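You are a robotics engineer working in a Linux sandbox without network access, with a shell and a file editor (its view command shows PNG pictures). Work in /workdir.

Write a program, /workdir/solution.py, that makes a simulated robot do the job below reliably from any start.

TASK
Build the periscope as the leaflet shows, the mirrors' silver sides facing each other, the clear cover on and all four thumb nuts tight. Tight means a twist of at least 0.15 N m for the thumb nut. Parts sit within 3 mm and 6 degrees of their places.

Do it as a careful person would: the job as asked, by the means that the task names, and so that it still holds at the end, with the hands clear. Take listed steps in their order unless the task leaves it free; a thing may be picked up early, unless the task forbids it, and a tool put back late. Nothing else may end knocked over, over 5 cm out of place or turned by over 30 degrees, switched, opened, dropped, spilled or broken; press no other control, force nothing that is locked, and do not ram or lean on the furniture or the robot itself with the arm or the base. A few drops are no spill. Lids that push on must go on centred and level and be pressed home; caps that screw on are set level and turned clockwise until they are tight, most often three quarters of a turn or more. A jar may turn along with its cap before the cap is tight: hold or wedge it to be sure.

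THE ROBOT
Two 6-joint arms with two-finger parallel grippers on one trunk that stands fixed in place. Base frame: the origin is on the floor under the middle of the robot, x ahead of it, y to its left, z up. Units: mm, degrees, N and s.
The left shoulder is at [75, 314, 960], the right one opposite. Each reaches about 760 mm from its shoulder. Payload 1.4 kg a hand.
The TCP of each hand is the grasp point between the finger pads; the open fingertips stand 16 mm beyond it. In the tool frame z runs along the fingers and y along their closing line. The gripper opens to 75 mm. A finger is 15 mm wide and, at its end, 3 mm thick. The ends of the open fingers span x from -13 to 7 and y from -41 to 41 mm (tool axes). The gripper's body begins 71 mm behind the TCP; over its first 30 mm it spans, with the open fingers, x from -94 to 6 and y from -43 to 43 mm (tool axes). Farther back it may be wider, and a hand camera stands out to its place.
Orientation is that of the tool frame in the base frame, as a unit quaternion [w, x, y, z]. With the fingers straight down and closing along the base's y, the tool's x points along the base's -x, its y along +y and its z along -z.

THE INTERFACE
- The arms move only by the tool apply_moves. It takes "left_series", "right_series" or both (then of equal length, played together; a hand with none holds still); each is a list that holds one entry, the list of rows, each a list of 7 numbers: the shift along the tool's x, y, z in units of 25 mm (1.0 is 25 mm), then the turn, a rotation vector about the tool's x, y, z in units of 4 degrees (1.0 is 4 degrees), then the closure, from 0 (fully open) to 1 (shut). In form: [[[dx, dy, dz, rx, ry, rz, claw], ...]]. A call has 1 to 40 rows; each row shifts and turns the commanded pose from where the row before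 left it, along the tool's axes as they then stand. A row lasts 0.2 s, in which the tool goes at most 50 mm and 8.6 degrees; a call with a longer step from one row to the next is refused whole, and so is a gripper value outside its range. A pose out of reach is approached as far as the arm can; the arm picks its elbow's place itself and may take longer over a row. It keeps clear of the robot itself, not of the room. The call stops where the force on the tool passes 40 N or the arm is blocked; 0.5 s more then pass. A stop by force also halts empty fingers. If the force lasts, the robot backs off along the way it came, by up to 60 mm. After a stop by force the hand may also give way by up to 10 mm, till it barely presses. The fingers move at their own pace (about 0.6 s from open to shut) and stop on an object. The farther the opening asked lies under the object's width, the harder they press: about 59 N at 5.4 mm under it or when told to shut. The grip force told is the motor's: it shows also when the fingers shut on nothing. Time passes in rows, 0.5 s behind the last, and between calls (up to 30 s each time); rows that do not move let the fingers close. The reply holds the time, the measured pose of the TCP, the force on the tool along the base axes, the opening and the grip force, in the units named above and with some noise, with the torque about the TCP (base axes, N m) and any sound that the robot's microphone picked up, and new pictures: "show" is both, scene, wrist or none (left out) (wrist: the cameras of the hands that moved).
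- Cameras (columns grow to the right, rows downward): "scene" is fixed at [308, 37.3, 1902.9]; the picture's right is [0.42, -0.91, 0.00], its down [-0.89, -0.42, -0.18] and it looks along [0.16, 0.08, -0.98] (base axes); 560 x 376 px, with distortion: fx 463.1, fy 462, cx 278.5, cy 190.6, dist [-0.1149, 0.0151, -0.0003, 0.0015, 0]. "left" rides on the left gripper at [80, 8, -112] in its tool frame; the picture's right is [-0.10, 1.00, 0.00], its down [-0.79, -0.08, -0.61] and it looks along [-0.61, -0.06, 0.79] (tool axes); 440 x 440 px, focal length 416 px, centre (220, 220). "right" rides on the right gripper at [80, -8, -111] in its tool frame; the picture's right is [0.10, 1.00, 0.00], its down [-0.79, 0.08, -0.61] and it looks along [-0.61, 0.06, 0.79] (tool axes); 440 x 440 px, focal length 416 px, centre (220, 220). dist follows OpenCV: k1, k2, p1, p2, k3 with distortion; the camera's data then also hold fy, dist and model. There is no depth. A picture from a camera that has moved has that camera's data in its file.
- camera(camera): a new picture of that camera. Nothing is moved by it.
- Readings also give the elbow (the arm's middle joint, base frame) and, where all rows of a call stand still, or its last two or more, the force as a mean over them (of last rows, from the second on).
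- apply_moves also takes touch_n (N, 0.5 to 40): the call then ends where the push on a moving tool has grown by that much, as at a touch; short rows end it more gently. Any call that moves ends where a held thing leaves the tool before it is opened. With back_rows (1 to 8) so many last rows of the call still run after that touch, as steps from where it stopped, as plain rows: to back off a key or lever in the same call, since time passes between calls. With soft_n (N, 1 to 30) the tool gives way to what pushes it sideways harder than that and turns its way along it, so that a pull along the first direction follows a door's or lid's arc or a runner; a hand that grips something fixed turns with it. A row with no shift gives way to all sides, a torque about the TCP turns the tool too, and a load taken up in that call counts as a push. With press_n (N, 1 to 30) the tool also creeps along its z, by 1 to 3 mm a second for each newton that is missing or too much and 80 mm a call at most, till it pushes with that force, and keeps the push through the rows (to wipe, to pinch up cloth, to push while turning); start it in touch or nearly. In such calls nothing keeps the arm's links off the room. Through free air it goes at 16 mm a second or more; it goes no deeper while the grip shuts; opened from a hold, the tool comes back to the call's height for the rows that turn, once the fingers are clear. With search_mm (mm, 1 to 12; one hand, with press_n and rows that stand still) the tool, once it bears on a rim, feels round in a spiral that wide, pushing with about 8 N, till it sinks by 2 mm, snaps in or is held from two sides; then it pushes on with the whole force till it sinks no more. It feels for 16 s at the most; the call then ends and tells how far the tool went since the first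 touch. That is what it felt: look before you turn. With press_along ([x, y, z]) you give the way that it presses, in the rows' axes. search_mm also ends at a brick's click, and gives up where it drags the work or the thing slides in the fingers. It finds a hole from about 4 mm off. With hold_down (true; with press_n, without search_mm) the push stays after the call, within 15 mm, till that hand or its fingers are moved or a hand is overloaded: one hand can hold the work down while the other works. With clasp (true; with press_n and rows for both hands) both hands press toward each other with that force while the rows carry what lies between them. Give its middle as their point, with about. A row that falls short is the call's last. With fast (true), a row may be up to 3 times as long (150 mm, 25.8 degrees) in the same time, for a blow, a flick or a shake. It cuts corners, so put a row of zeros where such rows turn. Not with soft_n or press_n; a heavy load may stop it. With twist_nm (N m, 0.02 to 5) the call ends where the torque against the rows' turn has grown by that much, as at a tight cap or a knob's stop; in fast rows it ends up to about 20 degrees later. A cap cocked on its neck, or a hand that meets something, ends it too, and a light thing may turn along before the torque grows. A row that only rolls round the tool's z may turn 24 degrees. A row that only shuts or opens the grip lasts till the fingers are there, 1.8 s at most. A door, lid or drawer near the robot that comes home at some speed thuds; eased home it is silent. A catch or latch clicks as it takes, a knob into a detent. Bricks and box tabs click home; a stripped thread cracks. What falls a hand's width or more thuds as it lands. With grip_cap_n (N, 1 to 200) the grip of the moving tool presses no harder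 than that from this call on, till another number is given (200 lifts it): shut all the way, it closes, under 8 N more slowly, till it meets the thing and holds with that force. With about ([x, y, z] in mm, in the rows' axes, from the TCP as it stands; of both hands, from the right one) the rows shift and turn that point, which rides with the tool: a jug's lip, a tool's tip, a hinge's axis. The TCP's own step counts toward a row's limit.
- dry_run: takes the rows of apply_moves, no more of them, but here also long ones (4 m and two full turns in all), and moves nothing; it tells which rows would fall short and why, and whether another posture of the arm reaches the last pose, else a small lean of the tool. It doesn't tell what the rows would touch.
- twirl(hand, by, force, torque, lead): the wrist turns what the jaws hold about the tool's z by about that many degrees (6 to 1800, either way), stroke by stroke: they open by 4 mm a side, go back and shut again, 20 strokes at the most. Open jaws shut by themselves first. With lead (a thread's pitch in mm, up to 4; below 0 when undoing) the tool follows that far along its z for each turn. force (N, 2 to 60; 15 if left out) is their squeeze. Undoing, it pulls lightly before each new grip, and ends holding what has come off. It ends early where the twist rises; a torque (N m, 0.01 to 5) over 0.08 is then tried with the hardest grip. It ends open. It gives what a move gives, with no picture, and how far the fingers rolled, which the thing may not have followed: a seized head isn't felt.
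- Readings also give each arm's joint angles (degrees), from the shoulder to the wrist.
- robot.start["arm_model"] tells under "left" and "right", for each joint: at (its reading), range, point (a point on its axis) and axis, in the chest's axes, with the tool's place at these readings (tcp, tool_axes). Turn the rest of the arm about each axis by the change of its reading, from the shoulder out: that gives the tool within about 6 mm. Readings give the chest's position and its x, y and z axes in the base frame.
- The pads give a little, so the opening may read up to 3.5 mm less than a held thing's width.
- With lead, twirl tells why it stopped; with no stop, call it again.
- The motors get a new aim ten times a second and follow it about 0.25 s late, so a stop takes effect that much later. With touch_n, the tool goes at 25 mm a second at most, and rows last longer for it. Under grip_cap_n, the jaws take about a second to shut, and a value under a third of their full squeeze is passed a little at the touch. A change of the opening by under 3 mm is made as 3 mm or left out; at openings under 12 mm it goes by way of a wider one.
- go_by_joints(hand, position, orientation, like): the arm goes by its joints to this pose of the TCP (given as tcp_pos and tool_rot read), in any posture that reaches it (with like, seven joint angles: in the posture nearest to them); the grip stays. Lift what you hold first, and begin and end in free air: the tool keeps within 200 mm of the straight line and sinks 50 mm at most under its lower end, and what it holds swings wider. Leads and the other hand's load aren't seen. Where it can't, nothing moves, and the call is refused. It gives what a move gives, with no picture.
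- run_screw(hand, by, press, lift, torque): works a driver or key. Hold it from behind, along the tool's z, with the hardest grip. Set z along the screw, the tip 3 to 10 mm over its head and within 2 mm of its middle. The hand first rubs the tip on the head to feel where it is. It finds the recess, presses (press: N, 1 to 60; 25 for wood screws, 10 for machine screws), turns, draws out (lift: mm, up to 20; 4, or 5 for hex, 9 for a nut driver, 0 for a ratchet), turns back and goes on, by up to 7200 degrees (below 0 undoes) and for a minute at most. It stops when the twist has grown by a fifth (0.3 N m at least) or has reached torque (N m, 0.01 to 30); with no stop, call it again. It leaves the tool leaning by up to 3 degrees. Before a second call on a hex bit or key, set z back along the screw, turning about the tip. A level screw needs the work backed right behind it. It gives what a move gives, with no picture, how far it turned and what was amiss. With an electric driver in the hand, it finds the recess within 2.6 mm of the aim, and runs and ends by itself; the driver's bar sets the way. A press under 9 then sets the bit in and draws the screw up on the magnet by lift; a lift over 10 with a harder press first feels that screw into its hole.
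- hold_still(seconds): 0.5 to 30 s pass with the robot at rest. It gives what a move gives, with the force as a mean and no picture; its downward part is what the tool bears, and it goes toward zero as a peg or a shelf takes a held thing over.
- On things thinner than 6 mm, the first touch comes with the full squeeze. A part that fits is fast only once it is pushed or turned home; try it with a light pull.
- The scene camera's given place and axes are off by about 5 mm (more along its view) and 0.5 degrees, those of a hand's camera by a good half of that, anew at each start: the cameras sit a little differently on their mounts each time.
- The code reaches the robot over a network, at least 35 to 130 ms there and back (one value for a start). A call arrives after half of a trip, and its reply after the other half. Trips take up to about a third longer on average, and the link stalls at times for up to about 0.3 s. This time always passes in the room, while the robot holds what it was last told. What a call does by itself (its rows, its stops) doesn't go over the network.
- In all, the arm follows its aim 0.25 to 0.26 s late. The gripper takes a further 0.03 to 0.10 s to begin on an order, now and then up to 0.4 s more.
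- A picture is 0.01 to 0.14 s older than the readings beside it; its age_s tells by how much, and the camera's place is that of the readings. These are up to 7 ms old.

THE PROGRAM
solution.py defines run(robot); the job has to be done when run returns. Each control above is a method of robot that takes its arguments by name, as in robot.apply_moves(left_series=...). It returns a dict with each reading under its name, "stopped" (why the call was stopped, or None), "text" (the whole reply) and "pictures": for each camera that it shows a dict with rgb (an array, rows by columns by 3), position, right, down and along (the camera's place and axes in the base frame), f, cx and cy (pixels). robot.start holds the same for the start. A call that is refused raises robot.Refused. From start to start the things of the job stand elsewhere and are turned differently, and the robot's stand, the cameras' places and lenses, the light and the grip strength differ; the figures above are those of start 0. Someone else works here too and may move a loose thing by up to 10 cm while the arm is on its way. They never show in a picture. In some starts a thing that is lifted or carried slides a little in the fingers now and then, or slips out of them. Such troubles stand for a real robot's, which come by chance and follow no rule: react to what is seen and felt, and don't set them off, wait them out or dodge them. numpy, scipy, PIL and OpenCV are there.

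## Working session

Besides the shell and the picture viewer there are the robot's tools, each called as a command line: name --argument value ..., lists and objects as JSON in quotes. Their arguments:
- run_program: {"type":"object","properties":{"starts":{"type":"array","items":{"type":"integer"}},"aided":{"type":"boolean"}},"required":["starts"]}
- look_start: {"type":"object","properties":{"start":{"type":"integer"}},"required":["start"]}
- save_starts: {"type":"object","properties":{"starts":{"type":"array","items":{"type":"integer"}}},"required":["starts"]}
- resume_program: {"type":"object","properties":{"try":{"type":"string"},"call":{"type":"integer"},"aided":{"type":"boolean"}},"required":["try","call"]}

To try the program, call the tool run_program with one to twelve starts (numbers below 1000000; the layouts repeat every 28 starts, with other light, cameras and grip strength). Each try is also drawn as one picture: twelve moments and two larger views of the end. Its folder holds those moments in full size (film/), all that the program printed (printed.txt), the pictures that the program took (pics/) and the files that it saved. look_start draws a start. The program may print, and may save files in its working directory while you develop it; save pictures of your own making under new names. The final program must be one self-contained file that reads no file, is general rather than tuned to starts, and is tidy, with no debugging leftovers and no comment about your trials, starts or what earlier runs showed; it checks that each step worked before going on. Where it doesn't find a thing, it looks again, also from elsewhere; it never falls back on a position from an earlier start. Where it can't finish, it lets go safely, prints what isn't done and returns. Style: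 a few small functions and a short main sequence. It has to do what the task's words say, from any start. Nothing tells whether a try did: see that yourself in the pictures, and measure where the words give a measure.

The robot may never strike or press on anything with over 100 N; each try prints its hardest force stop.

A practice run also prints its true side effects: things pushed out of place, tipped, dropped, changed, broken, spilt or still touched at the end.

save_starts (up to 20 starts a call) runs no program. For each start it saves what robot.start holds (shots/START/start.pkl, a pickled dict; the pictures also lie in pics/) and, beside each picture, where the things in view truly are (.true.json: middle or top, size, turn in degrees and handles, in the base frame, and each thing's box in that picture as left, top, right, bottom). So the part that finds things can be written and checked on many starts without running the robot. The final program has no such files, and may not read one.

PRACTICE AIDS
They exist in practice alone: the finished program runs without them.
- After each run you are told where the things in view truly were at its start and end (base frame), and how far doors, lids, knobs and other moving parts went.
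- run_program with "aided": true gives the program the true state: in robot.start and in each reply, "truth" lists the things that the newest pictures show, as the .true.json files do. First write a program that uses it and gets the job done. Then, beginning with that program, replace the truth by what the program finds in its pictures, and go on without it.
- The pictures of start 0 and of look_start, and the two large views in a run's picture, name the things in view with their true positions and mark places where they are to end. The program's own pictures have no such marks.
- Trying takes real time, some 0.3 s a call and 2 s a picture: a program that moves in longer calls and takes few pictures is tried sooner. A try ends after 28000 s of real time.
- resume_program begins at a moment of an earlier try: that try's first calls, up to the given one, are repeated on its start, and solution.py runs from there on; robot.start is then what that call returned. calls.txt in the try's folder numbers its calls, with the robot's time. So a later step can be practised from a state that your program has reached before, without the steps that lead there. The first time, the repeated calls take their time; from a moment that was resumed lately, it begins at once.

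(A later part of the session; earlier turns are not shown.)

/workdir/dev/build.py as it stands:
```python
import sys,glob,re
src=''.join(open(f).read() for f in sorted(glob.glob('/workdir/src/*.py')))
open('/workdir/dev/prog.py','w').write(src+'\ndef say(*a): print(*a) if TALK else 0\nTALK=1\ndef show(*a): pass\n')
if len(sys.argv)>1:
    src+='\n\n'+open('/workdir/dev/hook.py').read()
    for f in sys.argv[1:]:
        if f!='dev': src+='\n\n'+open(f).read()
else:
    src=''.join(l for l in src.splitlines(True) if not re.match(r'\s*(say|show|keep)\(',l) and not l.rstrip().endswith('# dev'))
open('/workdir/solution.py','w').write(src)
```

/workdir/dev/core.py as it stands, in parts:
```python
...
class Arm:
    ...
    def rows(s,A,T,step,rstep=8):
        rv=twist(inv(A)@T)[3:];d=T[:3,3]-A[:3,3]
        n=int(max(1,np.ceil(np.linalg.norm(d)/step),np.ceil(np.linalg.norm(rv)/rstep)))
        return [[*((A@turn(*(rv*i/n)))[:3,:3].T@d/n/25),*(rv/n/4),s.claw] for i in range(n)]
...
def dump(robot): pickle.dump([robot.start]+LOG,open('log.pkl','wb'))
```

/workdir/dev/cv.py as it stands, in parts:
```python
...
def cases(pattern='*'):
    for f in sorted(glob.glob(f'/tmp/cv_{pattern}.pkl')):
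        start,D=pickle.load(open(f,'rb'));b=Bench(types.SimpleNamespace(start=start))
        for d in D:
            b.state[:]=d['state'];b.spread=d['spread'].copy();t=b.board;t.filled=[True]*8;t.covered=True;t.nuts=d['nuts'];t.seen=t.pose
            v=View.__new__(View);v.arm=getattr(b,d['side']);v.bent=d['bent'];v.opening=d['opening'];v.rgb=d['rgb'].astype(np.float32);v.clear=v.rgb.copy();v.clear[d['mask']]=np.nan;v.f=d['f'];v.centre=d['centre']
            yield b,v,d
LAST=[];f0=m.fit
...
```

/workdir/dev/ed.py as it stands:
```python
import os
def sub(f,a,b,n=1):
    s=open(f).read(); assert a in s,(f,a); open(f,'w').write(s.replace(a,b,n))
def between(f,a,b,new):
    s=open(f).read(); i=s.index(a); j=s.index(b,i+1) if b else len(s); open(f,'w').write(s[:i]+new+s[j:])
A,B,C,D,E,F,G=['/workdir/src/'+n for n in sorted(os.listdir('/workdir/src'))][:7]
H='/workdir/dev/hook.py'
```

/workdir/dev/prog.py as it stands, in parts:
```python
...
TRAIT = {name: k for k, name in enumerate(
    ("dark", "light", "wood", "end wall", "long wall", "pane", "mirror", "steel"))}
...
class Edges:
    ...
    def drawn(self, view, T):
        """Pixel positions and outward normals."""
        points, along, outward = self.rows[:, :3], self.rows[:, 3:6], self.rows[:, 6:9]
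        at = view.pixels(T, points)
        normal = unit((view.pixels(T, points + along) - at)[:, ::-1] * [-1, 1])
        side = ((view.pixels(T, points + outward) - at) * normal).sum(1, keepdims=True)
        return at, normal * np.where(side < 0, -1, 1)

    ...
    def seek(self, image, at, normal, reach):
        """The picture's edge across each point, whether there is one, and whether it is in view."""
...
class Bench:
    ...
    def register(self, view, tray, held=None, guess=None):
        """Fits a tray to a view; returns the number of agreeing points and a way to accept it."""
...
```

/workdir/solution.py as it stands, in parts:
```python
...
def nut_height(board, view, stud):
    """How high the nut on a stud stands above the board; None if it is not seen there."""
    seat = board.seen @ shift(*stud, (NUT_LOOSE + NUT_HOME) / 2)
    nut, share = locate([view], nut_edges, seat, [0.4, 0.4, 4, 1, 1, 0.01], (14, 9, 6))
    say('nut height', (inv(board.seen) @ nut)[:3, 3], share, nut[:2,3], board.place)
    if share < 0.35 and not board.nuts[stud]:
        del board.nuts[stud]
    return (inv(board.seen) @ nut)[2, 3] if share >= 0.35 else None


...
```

View /workdir/v/a.png

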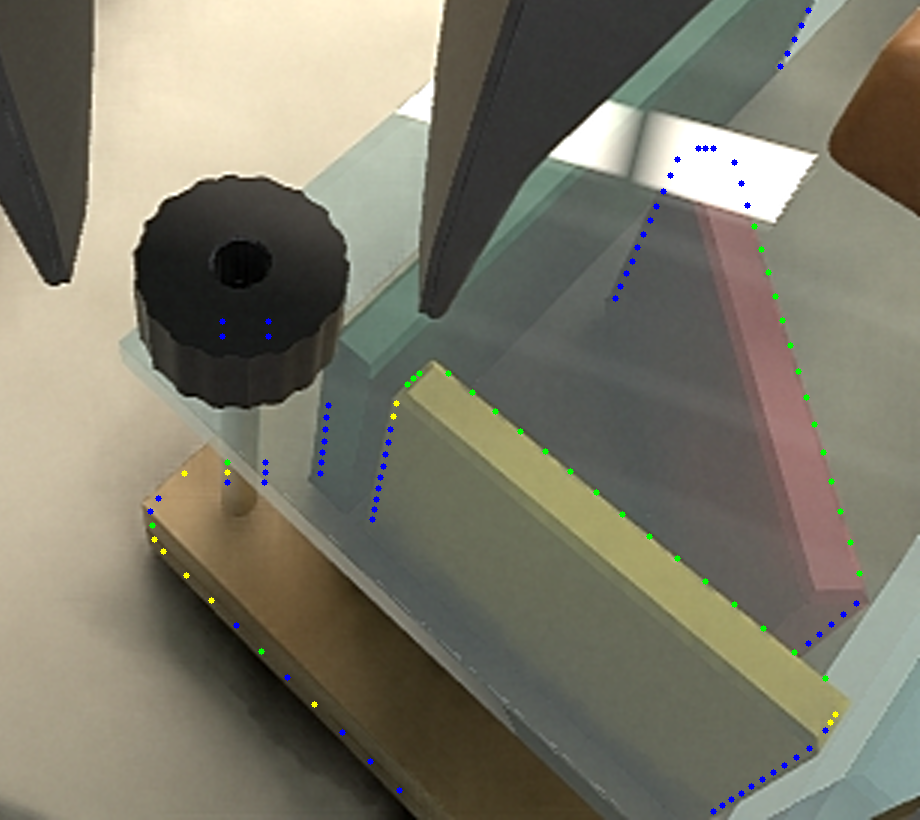

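```bash
cd /workdir/dev; cat > r13.py <<'E'
from cv import *
rng=np.random.default_rng(0);R=[]
def stats(v):
    e,T=LAST[:2];at,n=e.drawn(v,T);f,g,iv=e.seek(v.clear,at,n,2);ok=g&iv&(norm(at-f,axis=1)<1.3)
    vert=(abs(e.rows[:,5])>.9)&(e.rows[:,9]!=TRAIT['steel'])&(e.rows[:,9]!=TRAIT['wood'])
    return LAST[2],LAST[3],int((ok&~vert).sum()),int((iv&~vert).sum())
for b,v,d in cases():
    if d['run']=='023_start115' and d['i']>1460: continue
    b.register(v,b.board,d['held']);s=stats(v)
    a=rng.uniform(0,6.28);b.board.place+=[30*np.cos(a),30*np.sin(a),rng.normal()*5];b.register(v,b.board,d['held']);w=stats(v)
    R.append((d['run'],d['i'],d['who'],d['held'] is not None,s,w))
pickle.dump(R,open('/tmp/r13.pkl','wb'))
S=np.array([r[4] for r in R],float);W=np.array([r[5] for r in R],float)
for name,X in (('true',S),('wrong',W)):
    p=[0,1,3,10,50] if name=='true' else [50,90,97,99,100]
    print(name,np.percentile(X[:,0],p),np.percentile(X[:,0]/X[:,1],p),np.percentile(X[:,2],p),np.percentile(X[:,2]/X[:,3],p))
for r in sorted(R,key=lambda r:r[4][0]/r[4][1])[:28]: print(r[:5],'%.2f %.2f'%(r[4][0]/r[4][1],r[4][2]/r[4][3]))
E
OMP_NUM_THREADS=1 python r13.py
```

```text
true [31.   36.04 47.   61.   89.  ] [0.26 0.3  0.37 0.46 0.6 ] [25.   35.   39.56 51.   77.  ] [0.37 0.46 0.51 0.57 0.73]
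wrong [ 11.    34.    65.52 103.   188.  ] [0.08 0.22 0.33 0.37 0.64] [  9.    33.    62.2   96.96 171.  ] [0.09 0.28 0.41 0.46 0.86]
('023_start115', 1095, 'watch_nut', False, (32, 121, 32, 68)) 0.26 0.47
('023_start115', 1105, 'approach', False, (32, 121, 35, 67)) 0.26 0.52
('023_start115', 1140, 'watch_nut', False, (32, 120, 34, 66)) 0.27 0.52
('023_start101', 1287, 'watch_nut', False, (31, 116, 29, 64)) 0.27 0.45
('023_start115', 1150, 'approach', False, (35, 123, 36, 68)) 0.28 0.53
('023_start115', 1115, 'approach', False, (35, 121, 38, 67)) 0.29 0.57
('023_start115', 1176, 'watch_nut', False, (37, 121, 38, 69)) 0.31 0.55
('023_start115', 1075, 'approach', False, (38, 122, 35, 69)) 0.31 0.51
('023_start115', 1125, 'approach', False, (38, 121, 37, 67)) 0.31 0.55
('023_start128', 664, 'approach', False, (86, 270, 75, 192)) 0.32 0.39
('023_start101', 659, 'approach', True, (45, 141, 33, 77)) 0.32 0.43
('023_start112', 1416, 'watch_nut', False, (47, 144, 45, 107)) 0.33 0.42
('023_start115', 1281, 'approach', False, (43, 123, 42, 71)) 0.35 0.59
('023_start115', 1160, 'approach', False, (42, 120, 41, 67)) 0.35 0.61
('023_start115', 1192, 'watch_nut', False, (43, 122, 41, 68)) 0.35 0.60
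('022_start64', 1198, 'watch_nut', False, (50, 140, 55, 104)) 0.36 0.53
('023_start101', 1297, 'approach', False, (41, 114, 36, 65)) 0.36 0.55
('023_start101', 666, 'lower_nut', True, (47, 125, 25, 68)) 0.38 0.37
('023_start115', 651, 'watch_nut', False, (47, 120, 43, 66)) 0.39 0.65
('022_start64', 1184, 'watch_nut', False, (55, 139, 54, 104)) 0.40 0.52
('023_start128', 1088, 'approach', True, (83, 207, 66, 123)) 0.40 0.54
('023_start112', 1492, 'approach', False, (63, 156, 58, 118)) 0.40 0.49
('023_start101', 1294, 'approach', False, (62, 153, 57, 94)) 0.41 0.61
('023_start137', 816, 'approach', True, (79, 194, 64, 115)) 0.41 0.56
('023_start115', 670, 'watch_nut', False, (49, 120, 39, 67)) 0.41 0.58
('023_start101', 1273, 'watch_nut', False, (48, 117, 40, 64)) 0.41 0.62
('022_start64', 1170, 'watch_nut', False, (58, 141, 53, 104)) 0.41 0.51
('023_start114', 1276, 'approach', False, (66, 160, 60, 121)) 0.41 0.50
```

```bash
cd /workdir/dev; PYTHONPATH=. python - <<'E'
from ed import *
between(B,"        veiled = tray.covered or held","        return agree if agree","""        veiled = tray.covered or held
        if guess is None and tray.slots:
            enough = max(28, (0.24 if veiled else 0.4) * seen)
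        else:
            enough = max(60, (0.33 if veiled else 0.55) * seen)
""")
E
cd ..; python dev/build.py dev; awk 'length>100' src/*.py | grep -v "say(" ; grep -h "nut height" runs/02[2-7]*/dbg.txt | awk -F']' '{split($3,a," "); print a[1]}' | sort -n | head -12 | tr '\n' ' '
```

```text
0.04 0.04 0.05333333333333334 0.06666666666666667 0.7466666666666667 0.7702702702702703 0.7746478873239436 0.8285714285714286 0.8333333333333334 0.84 0.8513513513513513 0.8533333333333334 
```

```bash
cd /workdir/dev; PYTHONPATH=. python - <<'E'
from ed import *
sub(F,"if share < 0.35 and not","if share < 0.5 and not")
sub(F,"if share >= 0.35 else","if share >= 0.5 else")
E
cd ..; python dev/build.py dev; rm -rf /tmp/src_028; cp -r src /tmp/src_028; python -m pyflakes solution.py 2>&1 | head -5
```

```text
python3.13: No module named pyflakes
```

run_program --starts '[147,149,150,154,161,163,143,144,159,166]'

```text
start 147: the program ran to its end; ended at 2091 s after 1370 calls; force stops 0; side effects: none; picture: runs/028_start147/film.png
truly, at the start (base frame, mm): grooved periscope board middle [503.0, 10.0, 782.0], turned 96.0 degrees; long wall middle [553.0, 288.0, 776.0], turned -90.0 degrees; long wall middle [501.0, 288.0, 776.0], turned -90.0 degrees; end wall middle [449.0, 340.0, 776.0], turned -90.0 degrees; end wall middle [449.0, 236.0, 776.0], turned -90.0 degrees; window pane middle [397.0, 340.0, 776.0], turned -90.0 degrees; window pane middle [397.0, 236.0, 776.0], turned -90.0 degrees; red-backed mirror middle [345.0, 340.0, 776.0], turned -90.0 degrees; red-backed mirror middle [345.0, 236.0, 776.0], turned -90.0 degrees; periscope cover middle [421.0, -241.0, 768.0], turned 6.0 degrees; thumb nut middle [428.0, -395.0, 749.0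], turned -129.0 degrees; thumb nut middle [418.0, -346.0, 761.0], turned -143.0 degrees; thumb nut middle [360.0, -357.0, 761.0], turned -173.0 degrees; thumb nut middle [323.0, -414.0, 753.0], turned 8.0 degrees; cover board middle [425.0, -277.0, 746.0], turned -84.0 degrees; wall rack middle [449.0, 288.0, 748.0], turned -90.0 degrees
truly, at the end (base frame, mm): grooved periscope board middle [371.0, -10.0, 782.0], turned -57.0 degrees; long wall middle [360.0, -64.0, 777.0], turned -57.0 degrees; long wall middle [382.0, 45.0, 777.0], turned 124.0 degrees; end wall middle [314.0, 77.0, 777.0], turned 34.0 degrees; end wall middle [428.0, -97.0, 777.0], turned 33.0 degrees; window pane middle [299.0, 28.0, 777.0], turned 123.0 degrees; window pane middle [442.0, -47.0, 777.0], turned -57.0 degrees; red-backed mirror middle [335.0, 45.0, 777.0], turned -11.0 degrees; red-backed mirror middle [407.0, -65.0, 777.0], turned 168.0 degrees; periscope cover middle [371.0, -9.0, 822.0], turned -57.0 degrees; thumb nut middle [477.0, -82.0, 821.0], turned -51.0 degrees; thumb nut middle [347.0, 117.0, 821.0], turned -2.0 degrees; thumb nut middle [265.0, 63.0, 821.0], turned -131.0 degrees; thumb nut middle [395.0, -136.0, 821.0], turned 90.0 degrees; cover board middle [425.0, -277.0, 746.0], turned -84.0 degrees; wall rack middle [449.0, 288.0, 748.0], turned -90.0 degrees
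nut 3: 0.29 N m at the wrist
nut 2: 0.27 N m at the wrist
nut 1: 0.30 N m at the wrist
nut 2: 0.32 N m at the wrist
nut 1: 0.32 N m at the wrist
nut 4: 0.28 N m at the wrist
nut 3: 0.36 N m at the wrist
nut 4: 0.29 N m at the wrist
The periscope is built.

start 149: the program ran to its end; ended at 1414 s after 892 calls; force stops 0; side effects: none; picture: runs/028_start149/film.png
truly, at the start (base frame, mm): grooved periscope board middle [590.0, 11.0, 782.0], turned -118.0 degrees; long wall middle [653.0, 288.0, 776.0], turned -90.0 degrees; long wall middle [601.0, 288.0, 776.0], turned -90.0 degrees; end wall middle [549.0, 340.0, 776.0], turned -90.0 degrees; end wall middle [549.0, 236.0, 776.0], turned -90.0 degrees; window pane middle [497.0, 340.0, 776.0], turned -90.0 degrees; window pane middle [497.0, 236.0, 776.0], turned -90.0 degrees; red-backed mirror middle [445.0, 340.0, 776.0], turned -90.0 degrees; red-backed mirror middle [445.0, 236.0, 776.0], turned -90.0 degrees; periscope cover middle [574.0, -235.0, 768.0], turned 2.0 degrees; thumb nut middle [420.0, -397.0, 753.0], turned 116.0 degrees; thumb nut middle [617.0, -410.0, 749.0], turned -72.0 degrees; thumb nut middle [526.0, -435.0, 749.0], turned 28.0 degrees; thumb nut middle [675.0, -353.0, 761.0], turned 20.0 degrees; wall rack middle [549.0, 288.0, 748.0], turned -90.0 degrees; cover board middle [576.0, -271.0, 746.0], turned -88.0 degrees
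truly, at the end (base frame, mm): grooved periscope board middle [489.0, 43.0, 782.0], turned -144.0 degrees; long wall middle [544.0, 34.0, 777.0], turned -144.0 degrees; long wall middle [434.0, 51.0, 777.0], turned -144.0 degrees; end wall middle [573.0, 103.0, 777.0], turned 126.0 degrees; end wall middle [405.0, -19.0, 777.0], turned 126.0 degrees; window pane middle [523.0, 116.0, 777.0], turned -144.0 degrees; window pane middle [455.0, -30.0, 777.0], turned -144.0 degrees; red-backed mirror middle [542.0, 81.0, 777.0], turned -99.0 degrees; red-backed mirror middle [435.0, 4.0, 777.0], turned 81.0 degrees; periscope cover middle [490.0, 42.0, 822.0], turned 36.0 degrees; thumb nut middle [421.0, -67.0, 822.0], turned 11.0 degrees; thumb nut middle [617.0, -410.0, 749.0], turned -72.0 degrees; thumb nut middle [363.0, 12.0, 822.0], turned -100.0 degrees; thumb nut middle [675.0, -353.0, 761.0], turned 20.0 degrees; wall rack middle [540.0, 295.0, 748.0], turned -87.0 degrees
fit_nut: the board could not be brought into reach
fit_nut: the board could not be brought into reach
fit_nut: the board could not be brought into reach
fit_nut: the board could not be brought into reach
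fit_nut: the board could not be brought into reach
Not done: thumb nut 3; thumb nut 4; tightening the thumb nuts.

start 150: the program ran to its end; ended at 2259 s after 1454 calls; force stops 0; side effects: none; picture: runs/028_start150/film.png
truly, at the start (base frame, mm): grooved periscope board middle [582.0, -55.0, 782.0], turned 4.0 degrees; long wall middle [651.0, 290.0, 776.0], turned -90.0 degrees; long wall middle [599.0, 290.0, 776.0], turned -90.0 degrees; end wall middle [547.0, 341.0, 776.0], turned -90.0 degrees; end wall middle [548.0, 237.0, 776.0], turned -90.0 degrees; window pane middle [495.0, 341.0, 776.0], turned -90.0 degrees; window pane middle [496.0, 237.0, 776.0], turned -90.0 degrees; red-backed mirror middle [443.0, 341.0, 776.0], turned -90.0 degrees; red-backed mirror middle [444.0, 237.0, 776.0], turned -90.0 degrees; periscope cover middle [513.0, -233.0, 768.0], turned -5.0 degrees; thumb nut middle [458.0, -384.0, 761.0], turned -60.0 degrees; thumb nut middle [520.0, -394.0, 761.0], turned 163.0 degrees; thumb nut middle [566.0, -350.0, 761.0], turned -9.0 degrees; thumb nut middle [402.0, -340.0, 752.0], turned -61.0 degrees; cover board middle [551.0, -302.0, 746.0], turned -93.0 degrees; wall rack middle [547.0, 289.0, 748.0], turned -90.0 degrees
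truly, at the end (base frame, mm): grooved periscope board middle [421.0, 25.0, 782.0], turned 83.0 degrees; long wall middle [465.0, 59.0, 777.0], turned 83.0 degrees; long wall middle [377.0, -10.0, 777.0], turned -97.0 degrees; end wall middle [434.0, 128.0, 777.0], turned 173.0 degrees; end wall middle [408.0, -79.0, 777.0], turned 173.0 degrees; window pane middle [391.0, 100.0, 777.0], turned -97.0 degrees; window pane middle [451.0, -50.0, 777.0], turned -97.0 degrees; red-backed mirror middle [430.0, 90.0, 777.0], turned -52.0 degrees; red-backed mirror middle [413.0, -40.0, 777.0], turned 128.0 degrees; periscope cover middle [420.0, 24.0, 822.0], turned 83.0 degrees; thumb nut middle [455.0, -99.0, 822.0], turned -11.0 degrees; thumb nut middle [484.0, 137.0, 821.0], turned 28.0 degrees; thumb nut middle [387.0, 149.0, 821.0], turned -133.0 degrees; thumb nut middle [358.0, -87.0, 821.0], turned 41.0 degrees; wall rack middle [535.0, 293.0, 748.0], turned -86.0 degrees; cover board middle [551.0, -302.0, 746.0], turned -93.0 degrees
nut 1: 0.30 N m at the wrist
nut 4: 0.27 N m at the wrist
nut 2: 0.32 N m at the wrist
nut 1: 0.28 N m at the wrist
nut 2: 0.32 N m at the wrist
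nut 3: 0.31 N m at the wrist
nut 4: 0.29 N m at the wrist
nut 3: 0.31 N m at the wrist
The periscope is built.

start 154: the program ran to its end; ended at 2318 s after 1476 calls; force stops 0; side effects: none; picture: runs/028_start154/film.png
truly, at the start (base frame, mm): grooved periscope board middle [583.0, -65.0, 782.0], turned -180.0 degrees; long wall middle [653.0, 288.0, 776.0], turned -90.0 degrees; long wall middle [601.0, 288.0, 776.0], turned -90.0 degrees; end wall middle [549.0, 340.0, 776.0], turned -90.0 degrees; end wall middle [549.0, 236.0, 776.0], turned -90.0 degrees; window pane middle [497.0, 340.0, 776.0], turned -90.0 degrees; window pane middle [497.0, 236.0, 776.0], turned -90.0 degrees; red-backed mirror middle [445.0, 340.0, 776.0], turned -90.0 degrees; red-backed mirror middle [445.0, 236.0, 776.0], turned -90.0 degrees; periscope cover middle [589.0, -261.0, 768.0], turned -3.0 degrees; thumb nut middle [471.0, -358.0, 761.0], turned -109.0 degrees; thumb nut middle [413.0, -411.0, 749.0], turned -13.0 degrees; thumb nut middle [535.0, -411.0, 749.0], turned -122.0 degrees; thumb nut middle [628.0, -411.0, 749.0], turned -80.0 degrees; cover board middle [550.0, -292.0, 746.0], turned -90.0 degrees; wall rack middle [549.0, 288.0, 748.0], turned -90.0 degrees
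truly, at the end (base frame, mm): grooved periscope board middle [428.0, 23.0, 782.0], turned -96.0 degrees; long wall middle [472.0, 58.0, 777.0], turned 84.0 degrees; long wall middle [385.0, -12.0, 777.0], turned -96.0 degrees; end wall middle [440.0, 126.0, 777.0], turned 174.0 degrees; end wall middle [417.0, -80.0, 777.0], turned 174.0 degrees; window pane middle [398.0, 97.0, 777.0], turned -97.0 degrees; window pane middle [459.0, -51.0, 777.0], turned -97.0 degrees; red-backed mirror middle [436.0, 88.0, 777.0], turned -51.0 degrees; red-backed mirror middle [421.0, -42.0, 777.0], turned 128.0 degrees; periscope cover middle [428.0, 22.0, 822.0], turned 84.0 degrees; thumb nut middle [464.0, -101.0, 821.0], turned -144.0 degrees; thumb nut middle [490.0, 136.0, 821.0], turned -86.0 degrees; thumb nut middle [393.0, 147.0, 821.0], turned 147.0 degrees; thumb nut middle [366.0, -90.0, 821.0], turned 175.0 degrees; wall rack middle [525.0, 288.0, 748.0], turned -87.0 degrees; cover board middle [550.0, -292.0, 746.0], turned -90.0 degrees
fit_nut: the nut was not where it had been
nut 1: 0.27 N m at the wrist
nut 4: 0.26 N m at the wrist
nut 2: 0.30 N m at the wrist
nut 1: 0.31 N m at the wrist
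nut 2: 0.29 N m at the wrist
nut 3: 0.31 N m at the wrist
nut 4: 0.28 N m at the wrist
nut 3: 0.32 N m at the wrist
The periscope is built.

start 161: the program ran to its end; ended at 2113 s after 1342 calls; force stops 0; side effects: none; picture: runs/028_start161/film.png
truly, at the start (base frame, mm): grooved periscope board middle [550.0, -65.0, 782.0], turned 84.0 degrees; long wall middle [553.0, 238.0, 776.0], turned -90.0 degrees; long wall middle [501.0, 238.0, 776.0], turned -90.0 degrees; end wall middle [449.0, 290.0, 776.0], turned -90.0 degrees; end wall middle [449.0, 186.0, 776.0], turned -90.0 degrees; window pane middle [397.0, 290.0, 776.0], turned -90.0 degrees; window pane middle [397.0, 186.0, 776.0], turned -90.0 degrees; red-backed mirror middle [345.0, 290.0, 776.0], turned -90.0 degrees; red-backed mirror middle [345.0, 186.0, 776.0], turned -90.0 degrees; periscope cover middle [348.0, -249.0, 768.0], turned -105.0 degrees; thumb nut middle [472.0, -461.0, 749.0], turned 84.0 degrees; thumb nut middle [347.0, -438.0, 761.0], turned -46.0 degrees; thumb nut middle [560.0, -470.0, 749.0], turned 166.0 degrees; thumb nut middle [526.0, -417.0, 761.0], turned -177.0 degrees; cover board middle [450.0, -342.0, 746.0], turned -90.0 degrees; wall rack middle [449.0, 238.0, 748.0], turned -90.0 degrees
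truly, at the end (base frame, mm): grooved periscope board middle [366.0, -23.0, 782.0], turned 115.0 degrees; long wall middle [348.0, -75.0, 777.0], turned 115.0 degrees; long wall middle [385.0, 29.0, 777.0], turned 115.0 degrees; end wall middle [323.0, 72.0, 777.0], turned 25.0 degrees; end wall middle [410.0, -118.0, 777.0], turned 25.0 degrees; window pane middle [302.0, 25.0, 777.0], turned 115.0 degrees; window pane middle [431.0, -71.0, 777.0], turned 114.0 degrees; red-backed mirror middle [339.0, 37.0, 777.0], turned -21.0 degrees; red-backed mirror middle [394.0, -83.0, 777.0], turned 160.0 degrees; periscope cover middle [367.0, -23.0, 822.0], turned 114.0 degrees; thumb nut middle [371.0, -151.0, 821.0], turned -129.0 degrees; thumb nut middle [362.0, 106.0, 821.0], turned -172.0 degrees; thumb nut middle [460.0, -111.0, 821.0], turned -73.0 degrees; thumb nut middle [272.0, 65.0, 821.0], turned -37.0 degrees; cover board middle [450.0, -342.0, 746.0], turned -90.0 degrees; wall rack middle [449.0, 238.0, 748.0], turned -90.0 degrees
nut 3: 0.29 N m at the wrist
nut 2: 0.28 N m at the wrist
nut 4: 0.30 N m at the wrist
nut 3: 0.28 N m at the wrist
nut 4: 0.28 N m at the wrist
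nut 1: 0.32 N m at the wrist
nut 2: 0.31 N m at the wrist
nut 1: 0.32 N m at the wrist
The periscope is built.

start 163: the program ran to its end; ended at 2175 s after 1391 calls; force stops 0; side effects: none; picture: runs/028_start163/film.png
truly, at the start (base frame, mm): grooved periscope board middle [494.0, 49.0, 782.0], turned 105.0 degrees; long wall middle [603.0, 338.0, 776.0], turned -90.0 degrees; long wall middle [551.0, 338.0, 776.0], turned -90.0 degrees; end wall middle [499.0, 390.0, 776.0], turned -90.0 degrees; end wall middle [499.0, 286.0, 776.0], turned -90.0 degrees; window pane middle [447.0, 390.0, 776.0], turned -90.0 degrees; window pane middle [447.0, 286.0, 776.0], turned -90.0 degrees; red-backed mirror middle [395.0, 390.0, 776.0], turned -90.0 degrees; red-backed mirror middle [395.0, 286.0, 776.0], turned -90.0 degrees; periscope cover middle [500.0, -206.0, 768.0], turned 0.0 degrees; thumb nut middle [373.0, -361.0, 749.0], turned 131.0 degrees; thumb nut middle [438.0, -332.0, 761.0], turned 153.0 degrees; thumb nut middle [501.0, -366.0, 753.0], turned 3.0 degrees; thumb nut middle [577.0, -304.0, 761.0], turned 46.0 degrees; cover board middle [500.0, -242.0, 746.0], turned -90.0 degrees; wall rack middle [499.0, 338.0, 748.0], turned -90.0 degrees
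truly, at the end (base frame, mm): grooved periscope board middle [392.0, 54.0, 782.0], turned -84.0 degrees; long wall middle [426.0, 98.0, 777.0], turned 96.0 degrees; long wall middle [357.0, 10.0, 777.0], turned -84.0 degrees; end wall middle [380.0, 157.0, 777.0], turned 6.0 degrees; end wall middle [403.0, -50.0, 777.0], turned 6.0 degrees; window pane middle [345.0, 120.0, 777.0], turned -84.0 degrees; window pane middle [438.0, -12.0, 777.0], turned -84.0 degrees; red-backed mirror middle [384.0, 119.0, 777.0], turned -39.0 degrees; red-backed mirror middle [399.0, -12.0, 777.0], turned 141.0 degrees; periscope cover middle [391.0, 54.0, 822.0], turned -84.0 degrees; thumb nut middle [356.0, -70.0, 821.0], turned -63.0 degrees; thumb nut middle [427.0, 177.0, 821.0], turned 68.0 degrees; thumb nut middle [453.0, -59.0, 821.0], turned -26.0 degrees; thumb nut middle [330.0, 167.0, 821.0], turned 76.0 degrees; wall rack middle [485.0, 340.0, 748.0], turned -96.0 degrees; cover board middle [500.0, -242.0, 746.0], turned -90.0 degrees
nut 2: 0.27 N m at the wrist
nut 3: 0.29 N m at the wrist
nut 4: 0.32 N m at the wrist
nut 3: 0.28 N m at the wrist
nut 4: 0.34 N m at the wrist
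nut 1: 0.31 N m at the wrist
nut 2: 0.30 N m at the wrist
nut 1: 0.30 N m at the wrist
The periscope is built.

start 143: the program ran to its end; ended at 2728 s after 1641 calls; force stops 0; side effects: none; picture: runs/028_start143/film.png
truly, at the start (base frame, mm): grooved periscope board middle [503.0, -124.0, 782.0], turned 89.0 degrees; long wall middle [503.0, 188.0, 776.0], turned -90.0 degrees; long wall middle [451.0, 188.0, 776.0], turned -90.0 degrees; end wall middle [399.0, 240.0, 776.0], turned -90.0 degrees; end wall middle [399.0, 136.0, 776.0], turned -90.0 degrees; window pane middle [347.0, 240.0, 776.0], turned -90.0 degrees; window pane middle [347.0, 136.0, 776.0], turned -90.0 degrees; red-backed mirror middle [295.0, 240.0, 776.0], turned -90.0 degrees; red-backed mirror middle [295.0, 136.0, 776.0], turned -90.0 degrees; periscope cover middle [400.0, -356.0, 768.0], turned 0.0 degrees; thumb nut middle [321.0, -475.0, 761.0], turned -157.0 degrees; thumb nut middle [376.0, -521.0, 753.0], turned 6.0 degrees; thumb nut middle [432.0, -462.0, 761.0], turned -90.0 degrees; thumb nut middle [496.0, -462.0, 761.0], turned -90.0 degrees; cover board middle [400.0, -392.0, 746.0], turned -90.0 degrees; wall rack middle [399.0, 188.0, 748.0], turned -90.0 degrees
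truly, at the end (base frame, mm): grooved periscope board middle [353.0, -134.0, 782.0], turned -18.0 degrees; long wall middle [379.0, -184.0, 777.0], turned 162.0 degrees; long wall middle [328.0, -84.0, 777.0], turned 162.0 degrees; end wall middle [255.0, -102.0, 777.0], turned 72.0 degrees; end wall middle [452.0, -167.0, 777.0], turned -108.0 degrees; window pane middle [275.0, -149.0, 777.0], turned 162.0 degrees; window pane middle [433.0, -119.0, 777.0], turned 161.0 degrees; red-backed mirror middle [291.0, -114.0, 777.0], turned -153.0 degrees; red-backed mirror middle [416.0, -155.0, 777.0], turned 27.0 degrees; periscope cover middle [354.0, -134.0, 822.0], turned -19.0 degrees; thumb nut middle [225.0, -143.0, 821.0], turned -32.0 degrees; thumb nut middle [451.0, -218.0, 821.0], turned -159.0 degrees; thumb nut middle [256.0, -50.0, 821.0], turned 46.0 degrees; thumb nut middle [482.0, -125.0, 821.0], turned -46.0 degrees; cover board middle [400.0, -392.0, 746.0], turned -90.0 degrees; wall rack middle [399.0, 188.0, 748.0], turned -90.0 degrees
fit_cover: the cover does not go over the studs
fit_cover: the cover does not go over the studs
fit_cover: the cover does not go over the studs
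nut 3: 0.30 N m at the wrist
nut 2: 0.29 N m at the wrist
nut 1: 0.31 N m at the wrist
nut 2: 0.28 N m at the wrist
nut 1: 0.33 N m at the wrist
nut 4: 0.30 N m at the wrist
nut 3: 0.29 N m at the wrist
nut 4: 0.30 N m at the wrist
The periscope is built.

start 144: the program ran to its end; ended at 2046 s after 1328 calls; force stops 0; side effects: none; picture: runs/028_start144/film.png
truly, at the start (base frame, mm): grooved periscope board middle [504.0, -125.0, 782.0], turned 89.0 degrees; long wall middle [503.0, 188.0, 776.0], turned -90.0 degrees; long wall middle [451.0, 188.0, 776.0], turned -90.0 degrees; end wall middle [399.0, 240.0, 776.0], turned -90.0 degrees; end wall middle [399.0, 136.0, 776.0], turned -90.0 degrees; window pane middle [347.0, 240.0, 776.0], turned -90.0 degrees; window pane middle [347.0, 136.0, 776.0], turned -90.0 degrees; red-backed mirror middle [295.0, 240.0, 776.0], turned -90.0 degrees; red-backed mirror middle [295.0, 136.0, 776.0], turned -90.0 degrees; periscope cover middle [321.0, -280.0, 767.0], turned 73.0 degrees; thumb nut middle [352.0, -491.0, 761.0], turned 42.0 degrees; thumb nut middle [402.0, -491.0, 761.0], turned 38.0 degrees; thumb nut middle [455.0, -471.0, 761.0], turned 88.0 degrees; thumb nut middle [496.0, -462.0, 761.0], turned -90.0 degrees; wall rack middle [399.0, 188.0, 748.0], turned -90.0 degrees; cover board middle [400.0, -392.0, 746.0], turned -90.0 degrees
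truly, at the end (base frame, mm): grooved periscope board middle [355.0, -59.0, 782.0], turned 143.0 degrees; long wall middle [346.0, -4.0, 777.0], turned 143.0 degrees; long wall middle [364.0, -114.0, 777.0], turned 143.0 degrees; end wall middle [439.0, -121.0, 777.0], turned 53.0 degrees; end wall middle [271.0, 3.0, 777.0], turned 54.0 degrees; window pane middle [434.0, -69.0, 777.0], turned 144.0 degrees; window pane middle [275.0, -48.0, 777.0], turned 143.0 degrees; red-backed mirror middle [408.0, -98.0, 777.0], turned -171.0 degrees; red-backed mirror middle [302.0, -19.0, 777.0], turned 9.0 degrees; periscope cover middle [355.0, -58.0, 822.0], turned -37.0 degrees; thumb nut middle [230.0, -27.0, 821.0], turned 80.0 degrees; thumb nut middle [288.0, 52.0, 821.0], turned 81.0 degrees; thumb nut middle [421.0, -169.0, 821.0], turned -80.0 degrees; thumb nut middle [480.0, -90.0, 821.0], turned 173.0 degrees; cover board middle [400.0, -392.0, 746.0], turned -90.0 degrees; wall rack middle [399.0, 188.0, 748.0], turned -90.0 degrees
nut 2: 0.33 N m at the wrist
nut 3: 0.31 N m at the wrist
nut 4: 0.29 N m at the wrist
nut 3: 0.30 N m at the wrist
nut 4: 0.33 N m at the wrist
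nut 1: 0.35 N m at the wrist
nut 2: 0.29 N m at the wrist
nut 1: 0.31 N m at the wrist
The periscope is built.

start 159: the program ran to its end; ended at 2464 s after 1595 calls; force stops 0; side effects: none; picture: runs/028_start159/film.png
truly, at the start (base frame, mm): grooved periscope board middle [580.0, 3.0, 782.0], turned 44.0 degrees; long wall middle [653.0, 288.0, 776.0], turned -90.0 degrees; long wall middle [601.0, 288.0, 776.0], turned -90.0 degrees; end wall middle [549.0, 340.0, 776.0], turned -90.0 degrees; end wall middle [549.0, 236.0, 776.0], turned -90.0 degrees; window pane middle [497.0, 340.0, 776.0], turned -90.0 degrees; window pane middle [497.0, 236.0, 776.0], turned -90.0 degrees; red-backed mirror middle [445.0, 340.0, 776.0], turned -90.0 degrees; red-backed mirror middle [445.0, 236.0, 776.0], turned -90.0 degrees; periscope cover middle [550.0, -256.0, 768.0], turned 0.0 degrees; thumb nut middle [635.0, -354.0, 761.0], turned 1.0 degrees; thumb nut middle [509.0, -368.0, 761.0], turned 127.0 degrees; thumb nut middle [562.0, -422.0, 753.0], turned 3.0 degrees; thumb nut middle [635.0, -415.0, 753.0], turned 179.0 degrees; cover board middle [550.0, -292.0, 746.0], turned -90.0 degrees; wall rack middle [549.0, 288.0, 748.0], turned -90.0 degrees
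truly, at the end (base frame, mm): grooved periscope board middle [430.0, 29.0, 782.0], turned 78.0 degrees; long wall middle [477.0, 60.0, 777.0], turned -102.0 degrees; long wall middle [384.0, -1.0, 777.0], turned -102.0 degrees; end wall middle [453.0, 131.0, 777.0], turned 168.0 degrees; end wall middle [408.0, -73.0, 777.0], turned 168.0 degrees; window pane middle [407.0, 106.0, 777.0], turned -102.0 degrees; window pane middle [454.0, -48.0, 777.0], turned -102.0 degrees; red-backed mirror middle [445.0, 94.0, 777.0], turned -57.0 degrees; red-backed mirror middle [416.0, -35.0, 777.0], turned 123.0 degrees; periscope cover middle [430.0, 29.0, 822.0], turned 78.0 degrees; thumb nut middle [503.0, 135.0, 821.0], turned 123.0 degrees; thumb nut middle [453.0, -97.0, 821.0], turned -167.0 degrees; thumb nut middle [407.0, 156.0, 821.0], turned -29.0 degrees; thumb nut middle [358.0, -77.0, 821.0], turned 134.0 degrees; wall rack middle [537.0, 294.0, 748.0], turned -94.0 degrees; cover board middle [550.0, -292.0, 746.0], turned -90.0 degrees
nut 1: 0.31 N m at the wrist
nut 4: 0.26 N m at the wrist
nut 2: 0.30 N m at the wrist
nut 1: 0.30 N m at the wrist
nut 3: 0.29 N m at the wrist
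nut 4: 0.29 N m at the wrist
nut 3: 0.28 N m at the wrist
nut 2: 0.31 N m at the wrist
The periscope is built.

start 166: the program ran to its end; ended at 2357 s after 1522 calls; force stops 0; side effects: none; picture: runs/028_start166/film.png
truly, at the start (base frame, mm): grooved periscope board middle [563.0, -25.0, 782.0], turned 53.0 degrees; long wall middle [653.0, 238.0, 776.0], turned -90.0 degrees; long wall middle [601.0, 238.0, 776.0], turned -90.0 degrees; end wall middle [549.0, 290.0, 776.0], turned -90.0 degrees; end wall middle [549.0, 186.0, 776.0], turned -90.0 degrees; window pane middle [497.0, 290.0, 776.0], turned -90.0 degrees; window pane middle [497.0, 186.0, 776.0], turned -90.0 degrees; red-backed mirror middle [445.0, 290.0, 776.0], turned -90.0 degrees; red-backed mirror middle [445.0, 186.0, 776.0], turned -90.0 degrees; periscope cover middle [496.0, -265.0, 768.0], turned 1.0 degrees; thumb nut middle [414.0, -424.0, 761.0], turned -146.0 degrees; thumb nut middle [517.0, -442.0, 761.0], turned -176.0 degrees; thumb nut middle [560.0, -382.0, 761.0], turned 89.0 degrees; thumb nut middle [622.0, -454.0, 753.0], turned 7.0 degrees; cover board middle [523.0, -343.0, 746.0], turned -82.0 degrees; wall rack middle [549.0, 238.0, 748.0], turned -90.0 degrees
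truly, at the end (base frame, mm): grooved periscope board middle [432.0, -46.0, 782.0], turned -87.0 degrees; long wall middle [395.0, -88.0, 777.0], turned 93.0 degrees; long wall middle [469.0, -4.0, 777.0], turned -87.0 degrees; end wall middle [438.0, -150.0, 777.0], turned 3.0 degrees; end wall middle [426.0, 58.0, 777.0], turned 3.0 degrees; window pane middle [475.0, -115.0, 777.0], turned 93.0 degrees; window pane middle [389.0, 22.0, 777.0], turned 93.0 degrees; red-backed mirror middle [435.0, -112.0, 777.0], turned 138.0 degrees; red-backed mirror middle [428.0, 20.0, 777.0], turned -42.0 degrees; periscope cover middle [432.0, -46.0, 822.0], turned -87.0 degrees; thumb nut middle [376.0, 70.0, 821.0], turned -144.0 degrees; thumb nut middle [474.0, 75.0, 821.0], turned -74.0 degrees; thumb nut middle [488.0, -162.0, 821.0], turned -45.0 degrees; thumb nut middle [390.0, -168.0, 821.0], turned -165.0 degrees; cover board middle [523.0, -343.0, 746.0], turned -82.0 degrees; wall rack middle [533.0, 241.0, 748.0], turned -88.0 degrees
nut 2: 0.32 N m at the wrist
nut 3: 0.29 N m at the wrist
nut 4: 0.30 N m at the wrist
nut 3: 0.29 N m at the wrist
nut 4: 0.28 N m at the wrist
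nut 1: 0.29 N m at the wrist
nut 2: 0.31 N m at the wrist
nut 1: 0.30 N m at the wrist
The periscope is built.
```

```bash
cd /workdir; ls; wc -l src/*.py; grep -E 'FAILED|DONE' runs/028_start149/dbg.txt; cat runs/028_start149/printed.txt | tail -20
```

```text
dev
pics
runs
shots
solution.py
src
start0
v
  348 src/a_base.py
  483 src/b_see.py
  178 src/c_things.py
  262 src/d_move.py
  242 src/e_parts.py
  406 src/f_nuts.py
   53 src/g_main.py
 1972 total
[59] DONE finding the things
[136] DONE the end wall in groove 1
[175] DONE the end wall in groove 2
[239] DONE the long wall in groove 3
[301] DONE the long wall in groove 4
[339] DONE the pane in groove 5
[381] DONE the pane in groove 6
[421] DONE the mirror in groove 7
[457] DONE the mirror in groove 8
[485] DONE the rack in its place
[526] DONE the cover
[682] DONE thumb nut 1
[879] DONE thumb nut 2
[879] FAILED fit_nut () the board could not be brought into reach
[883] FAILED fit_nut () the board could not be brought into reach
[885] FAILED fit_nut () the board could not be brought into reach
[887] FAILED fit_nut () the board could not be brought into reach
[889] FAILED fit_nut () the board could not be brought into reach
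fit_nut: the board could not be brought into reach
fit_nut: the board could not be brought into reach
fit_nut: the board could not be brought into reach
fit_nut: the board could not be brought into reach
fit_nut: the board could not be brought into reach
Not done: thumb nut 3; thumb nut 4; tightening the thumb nuts.
```

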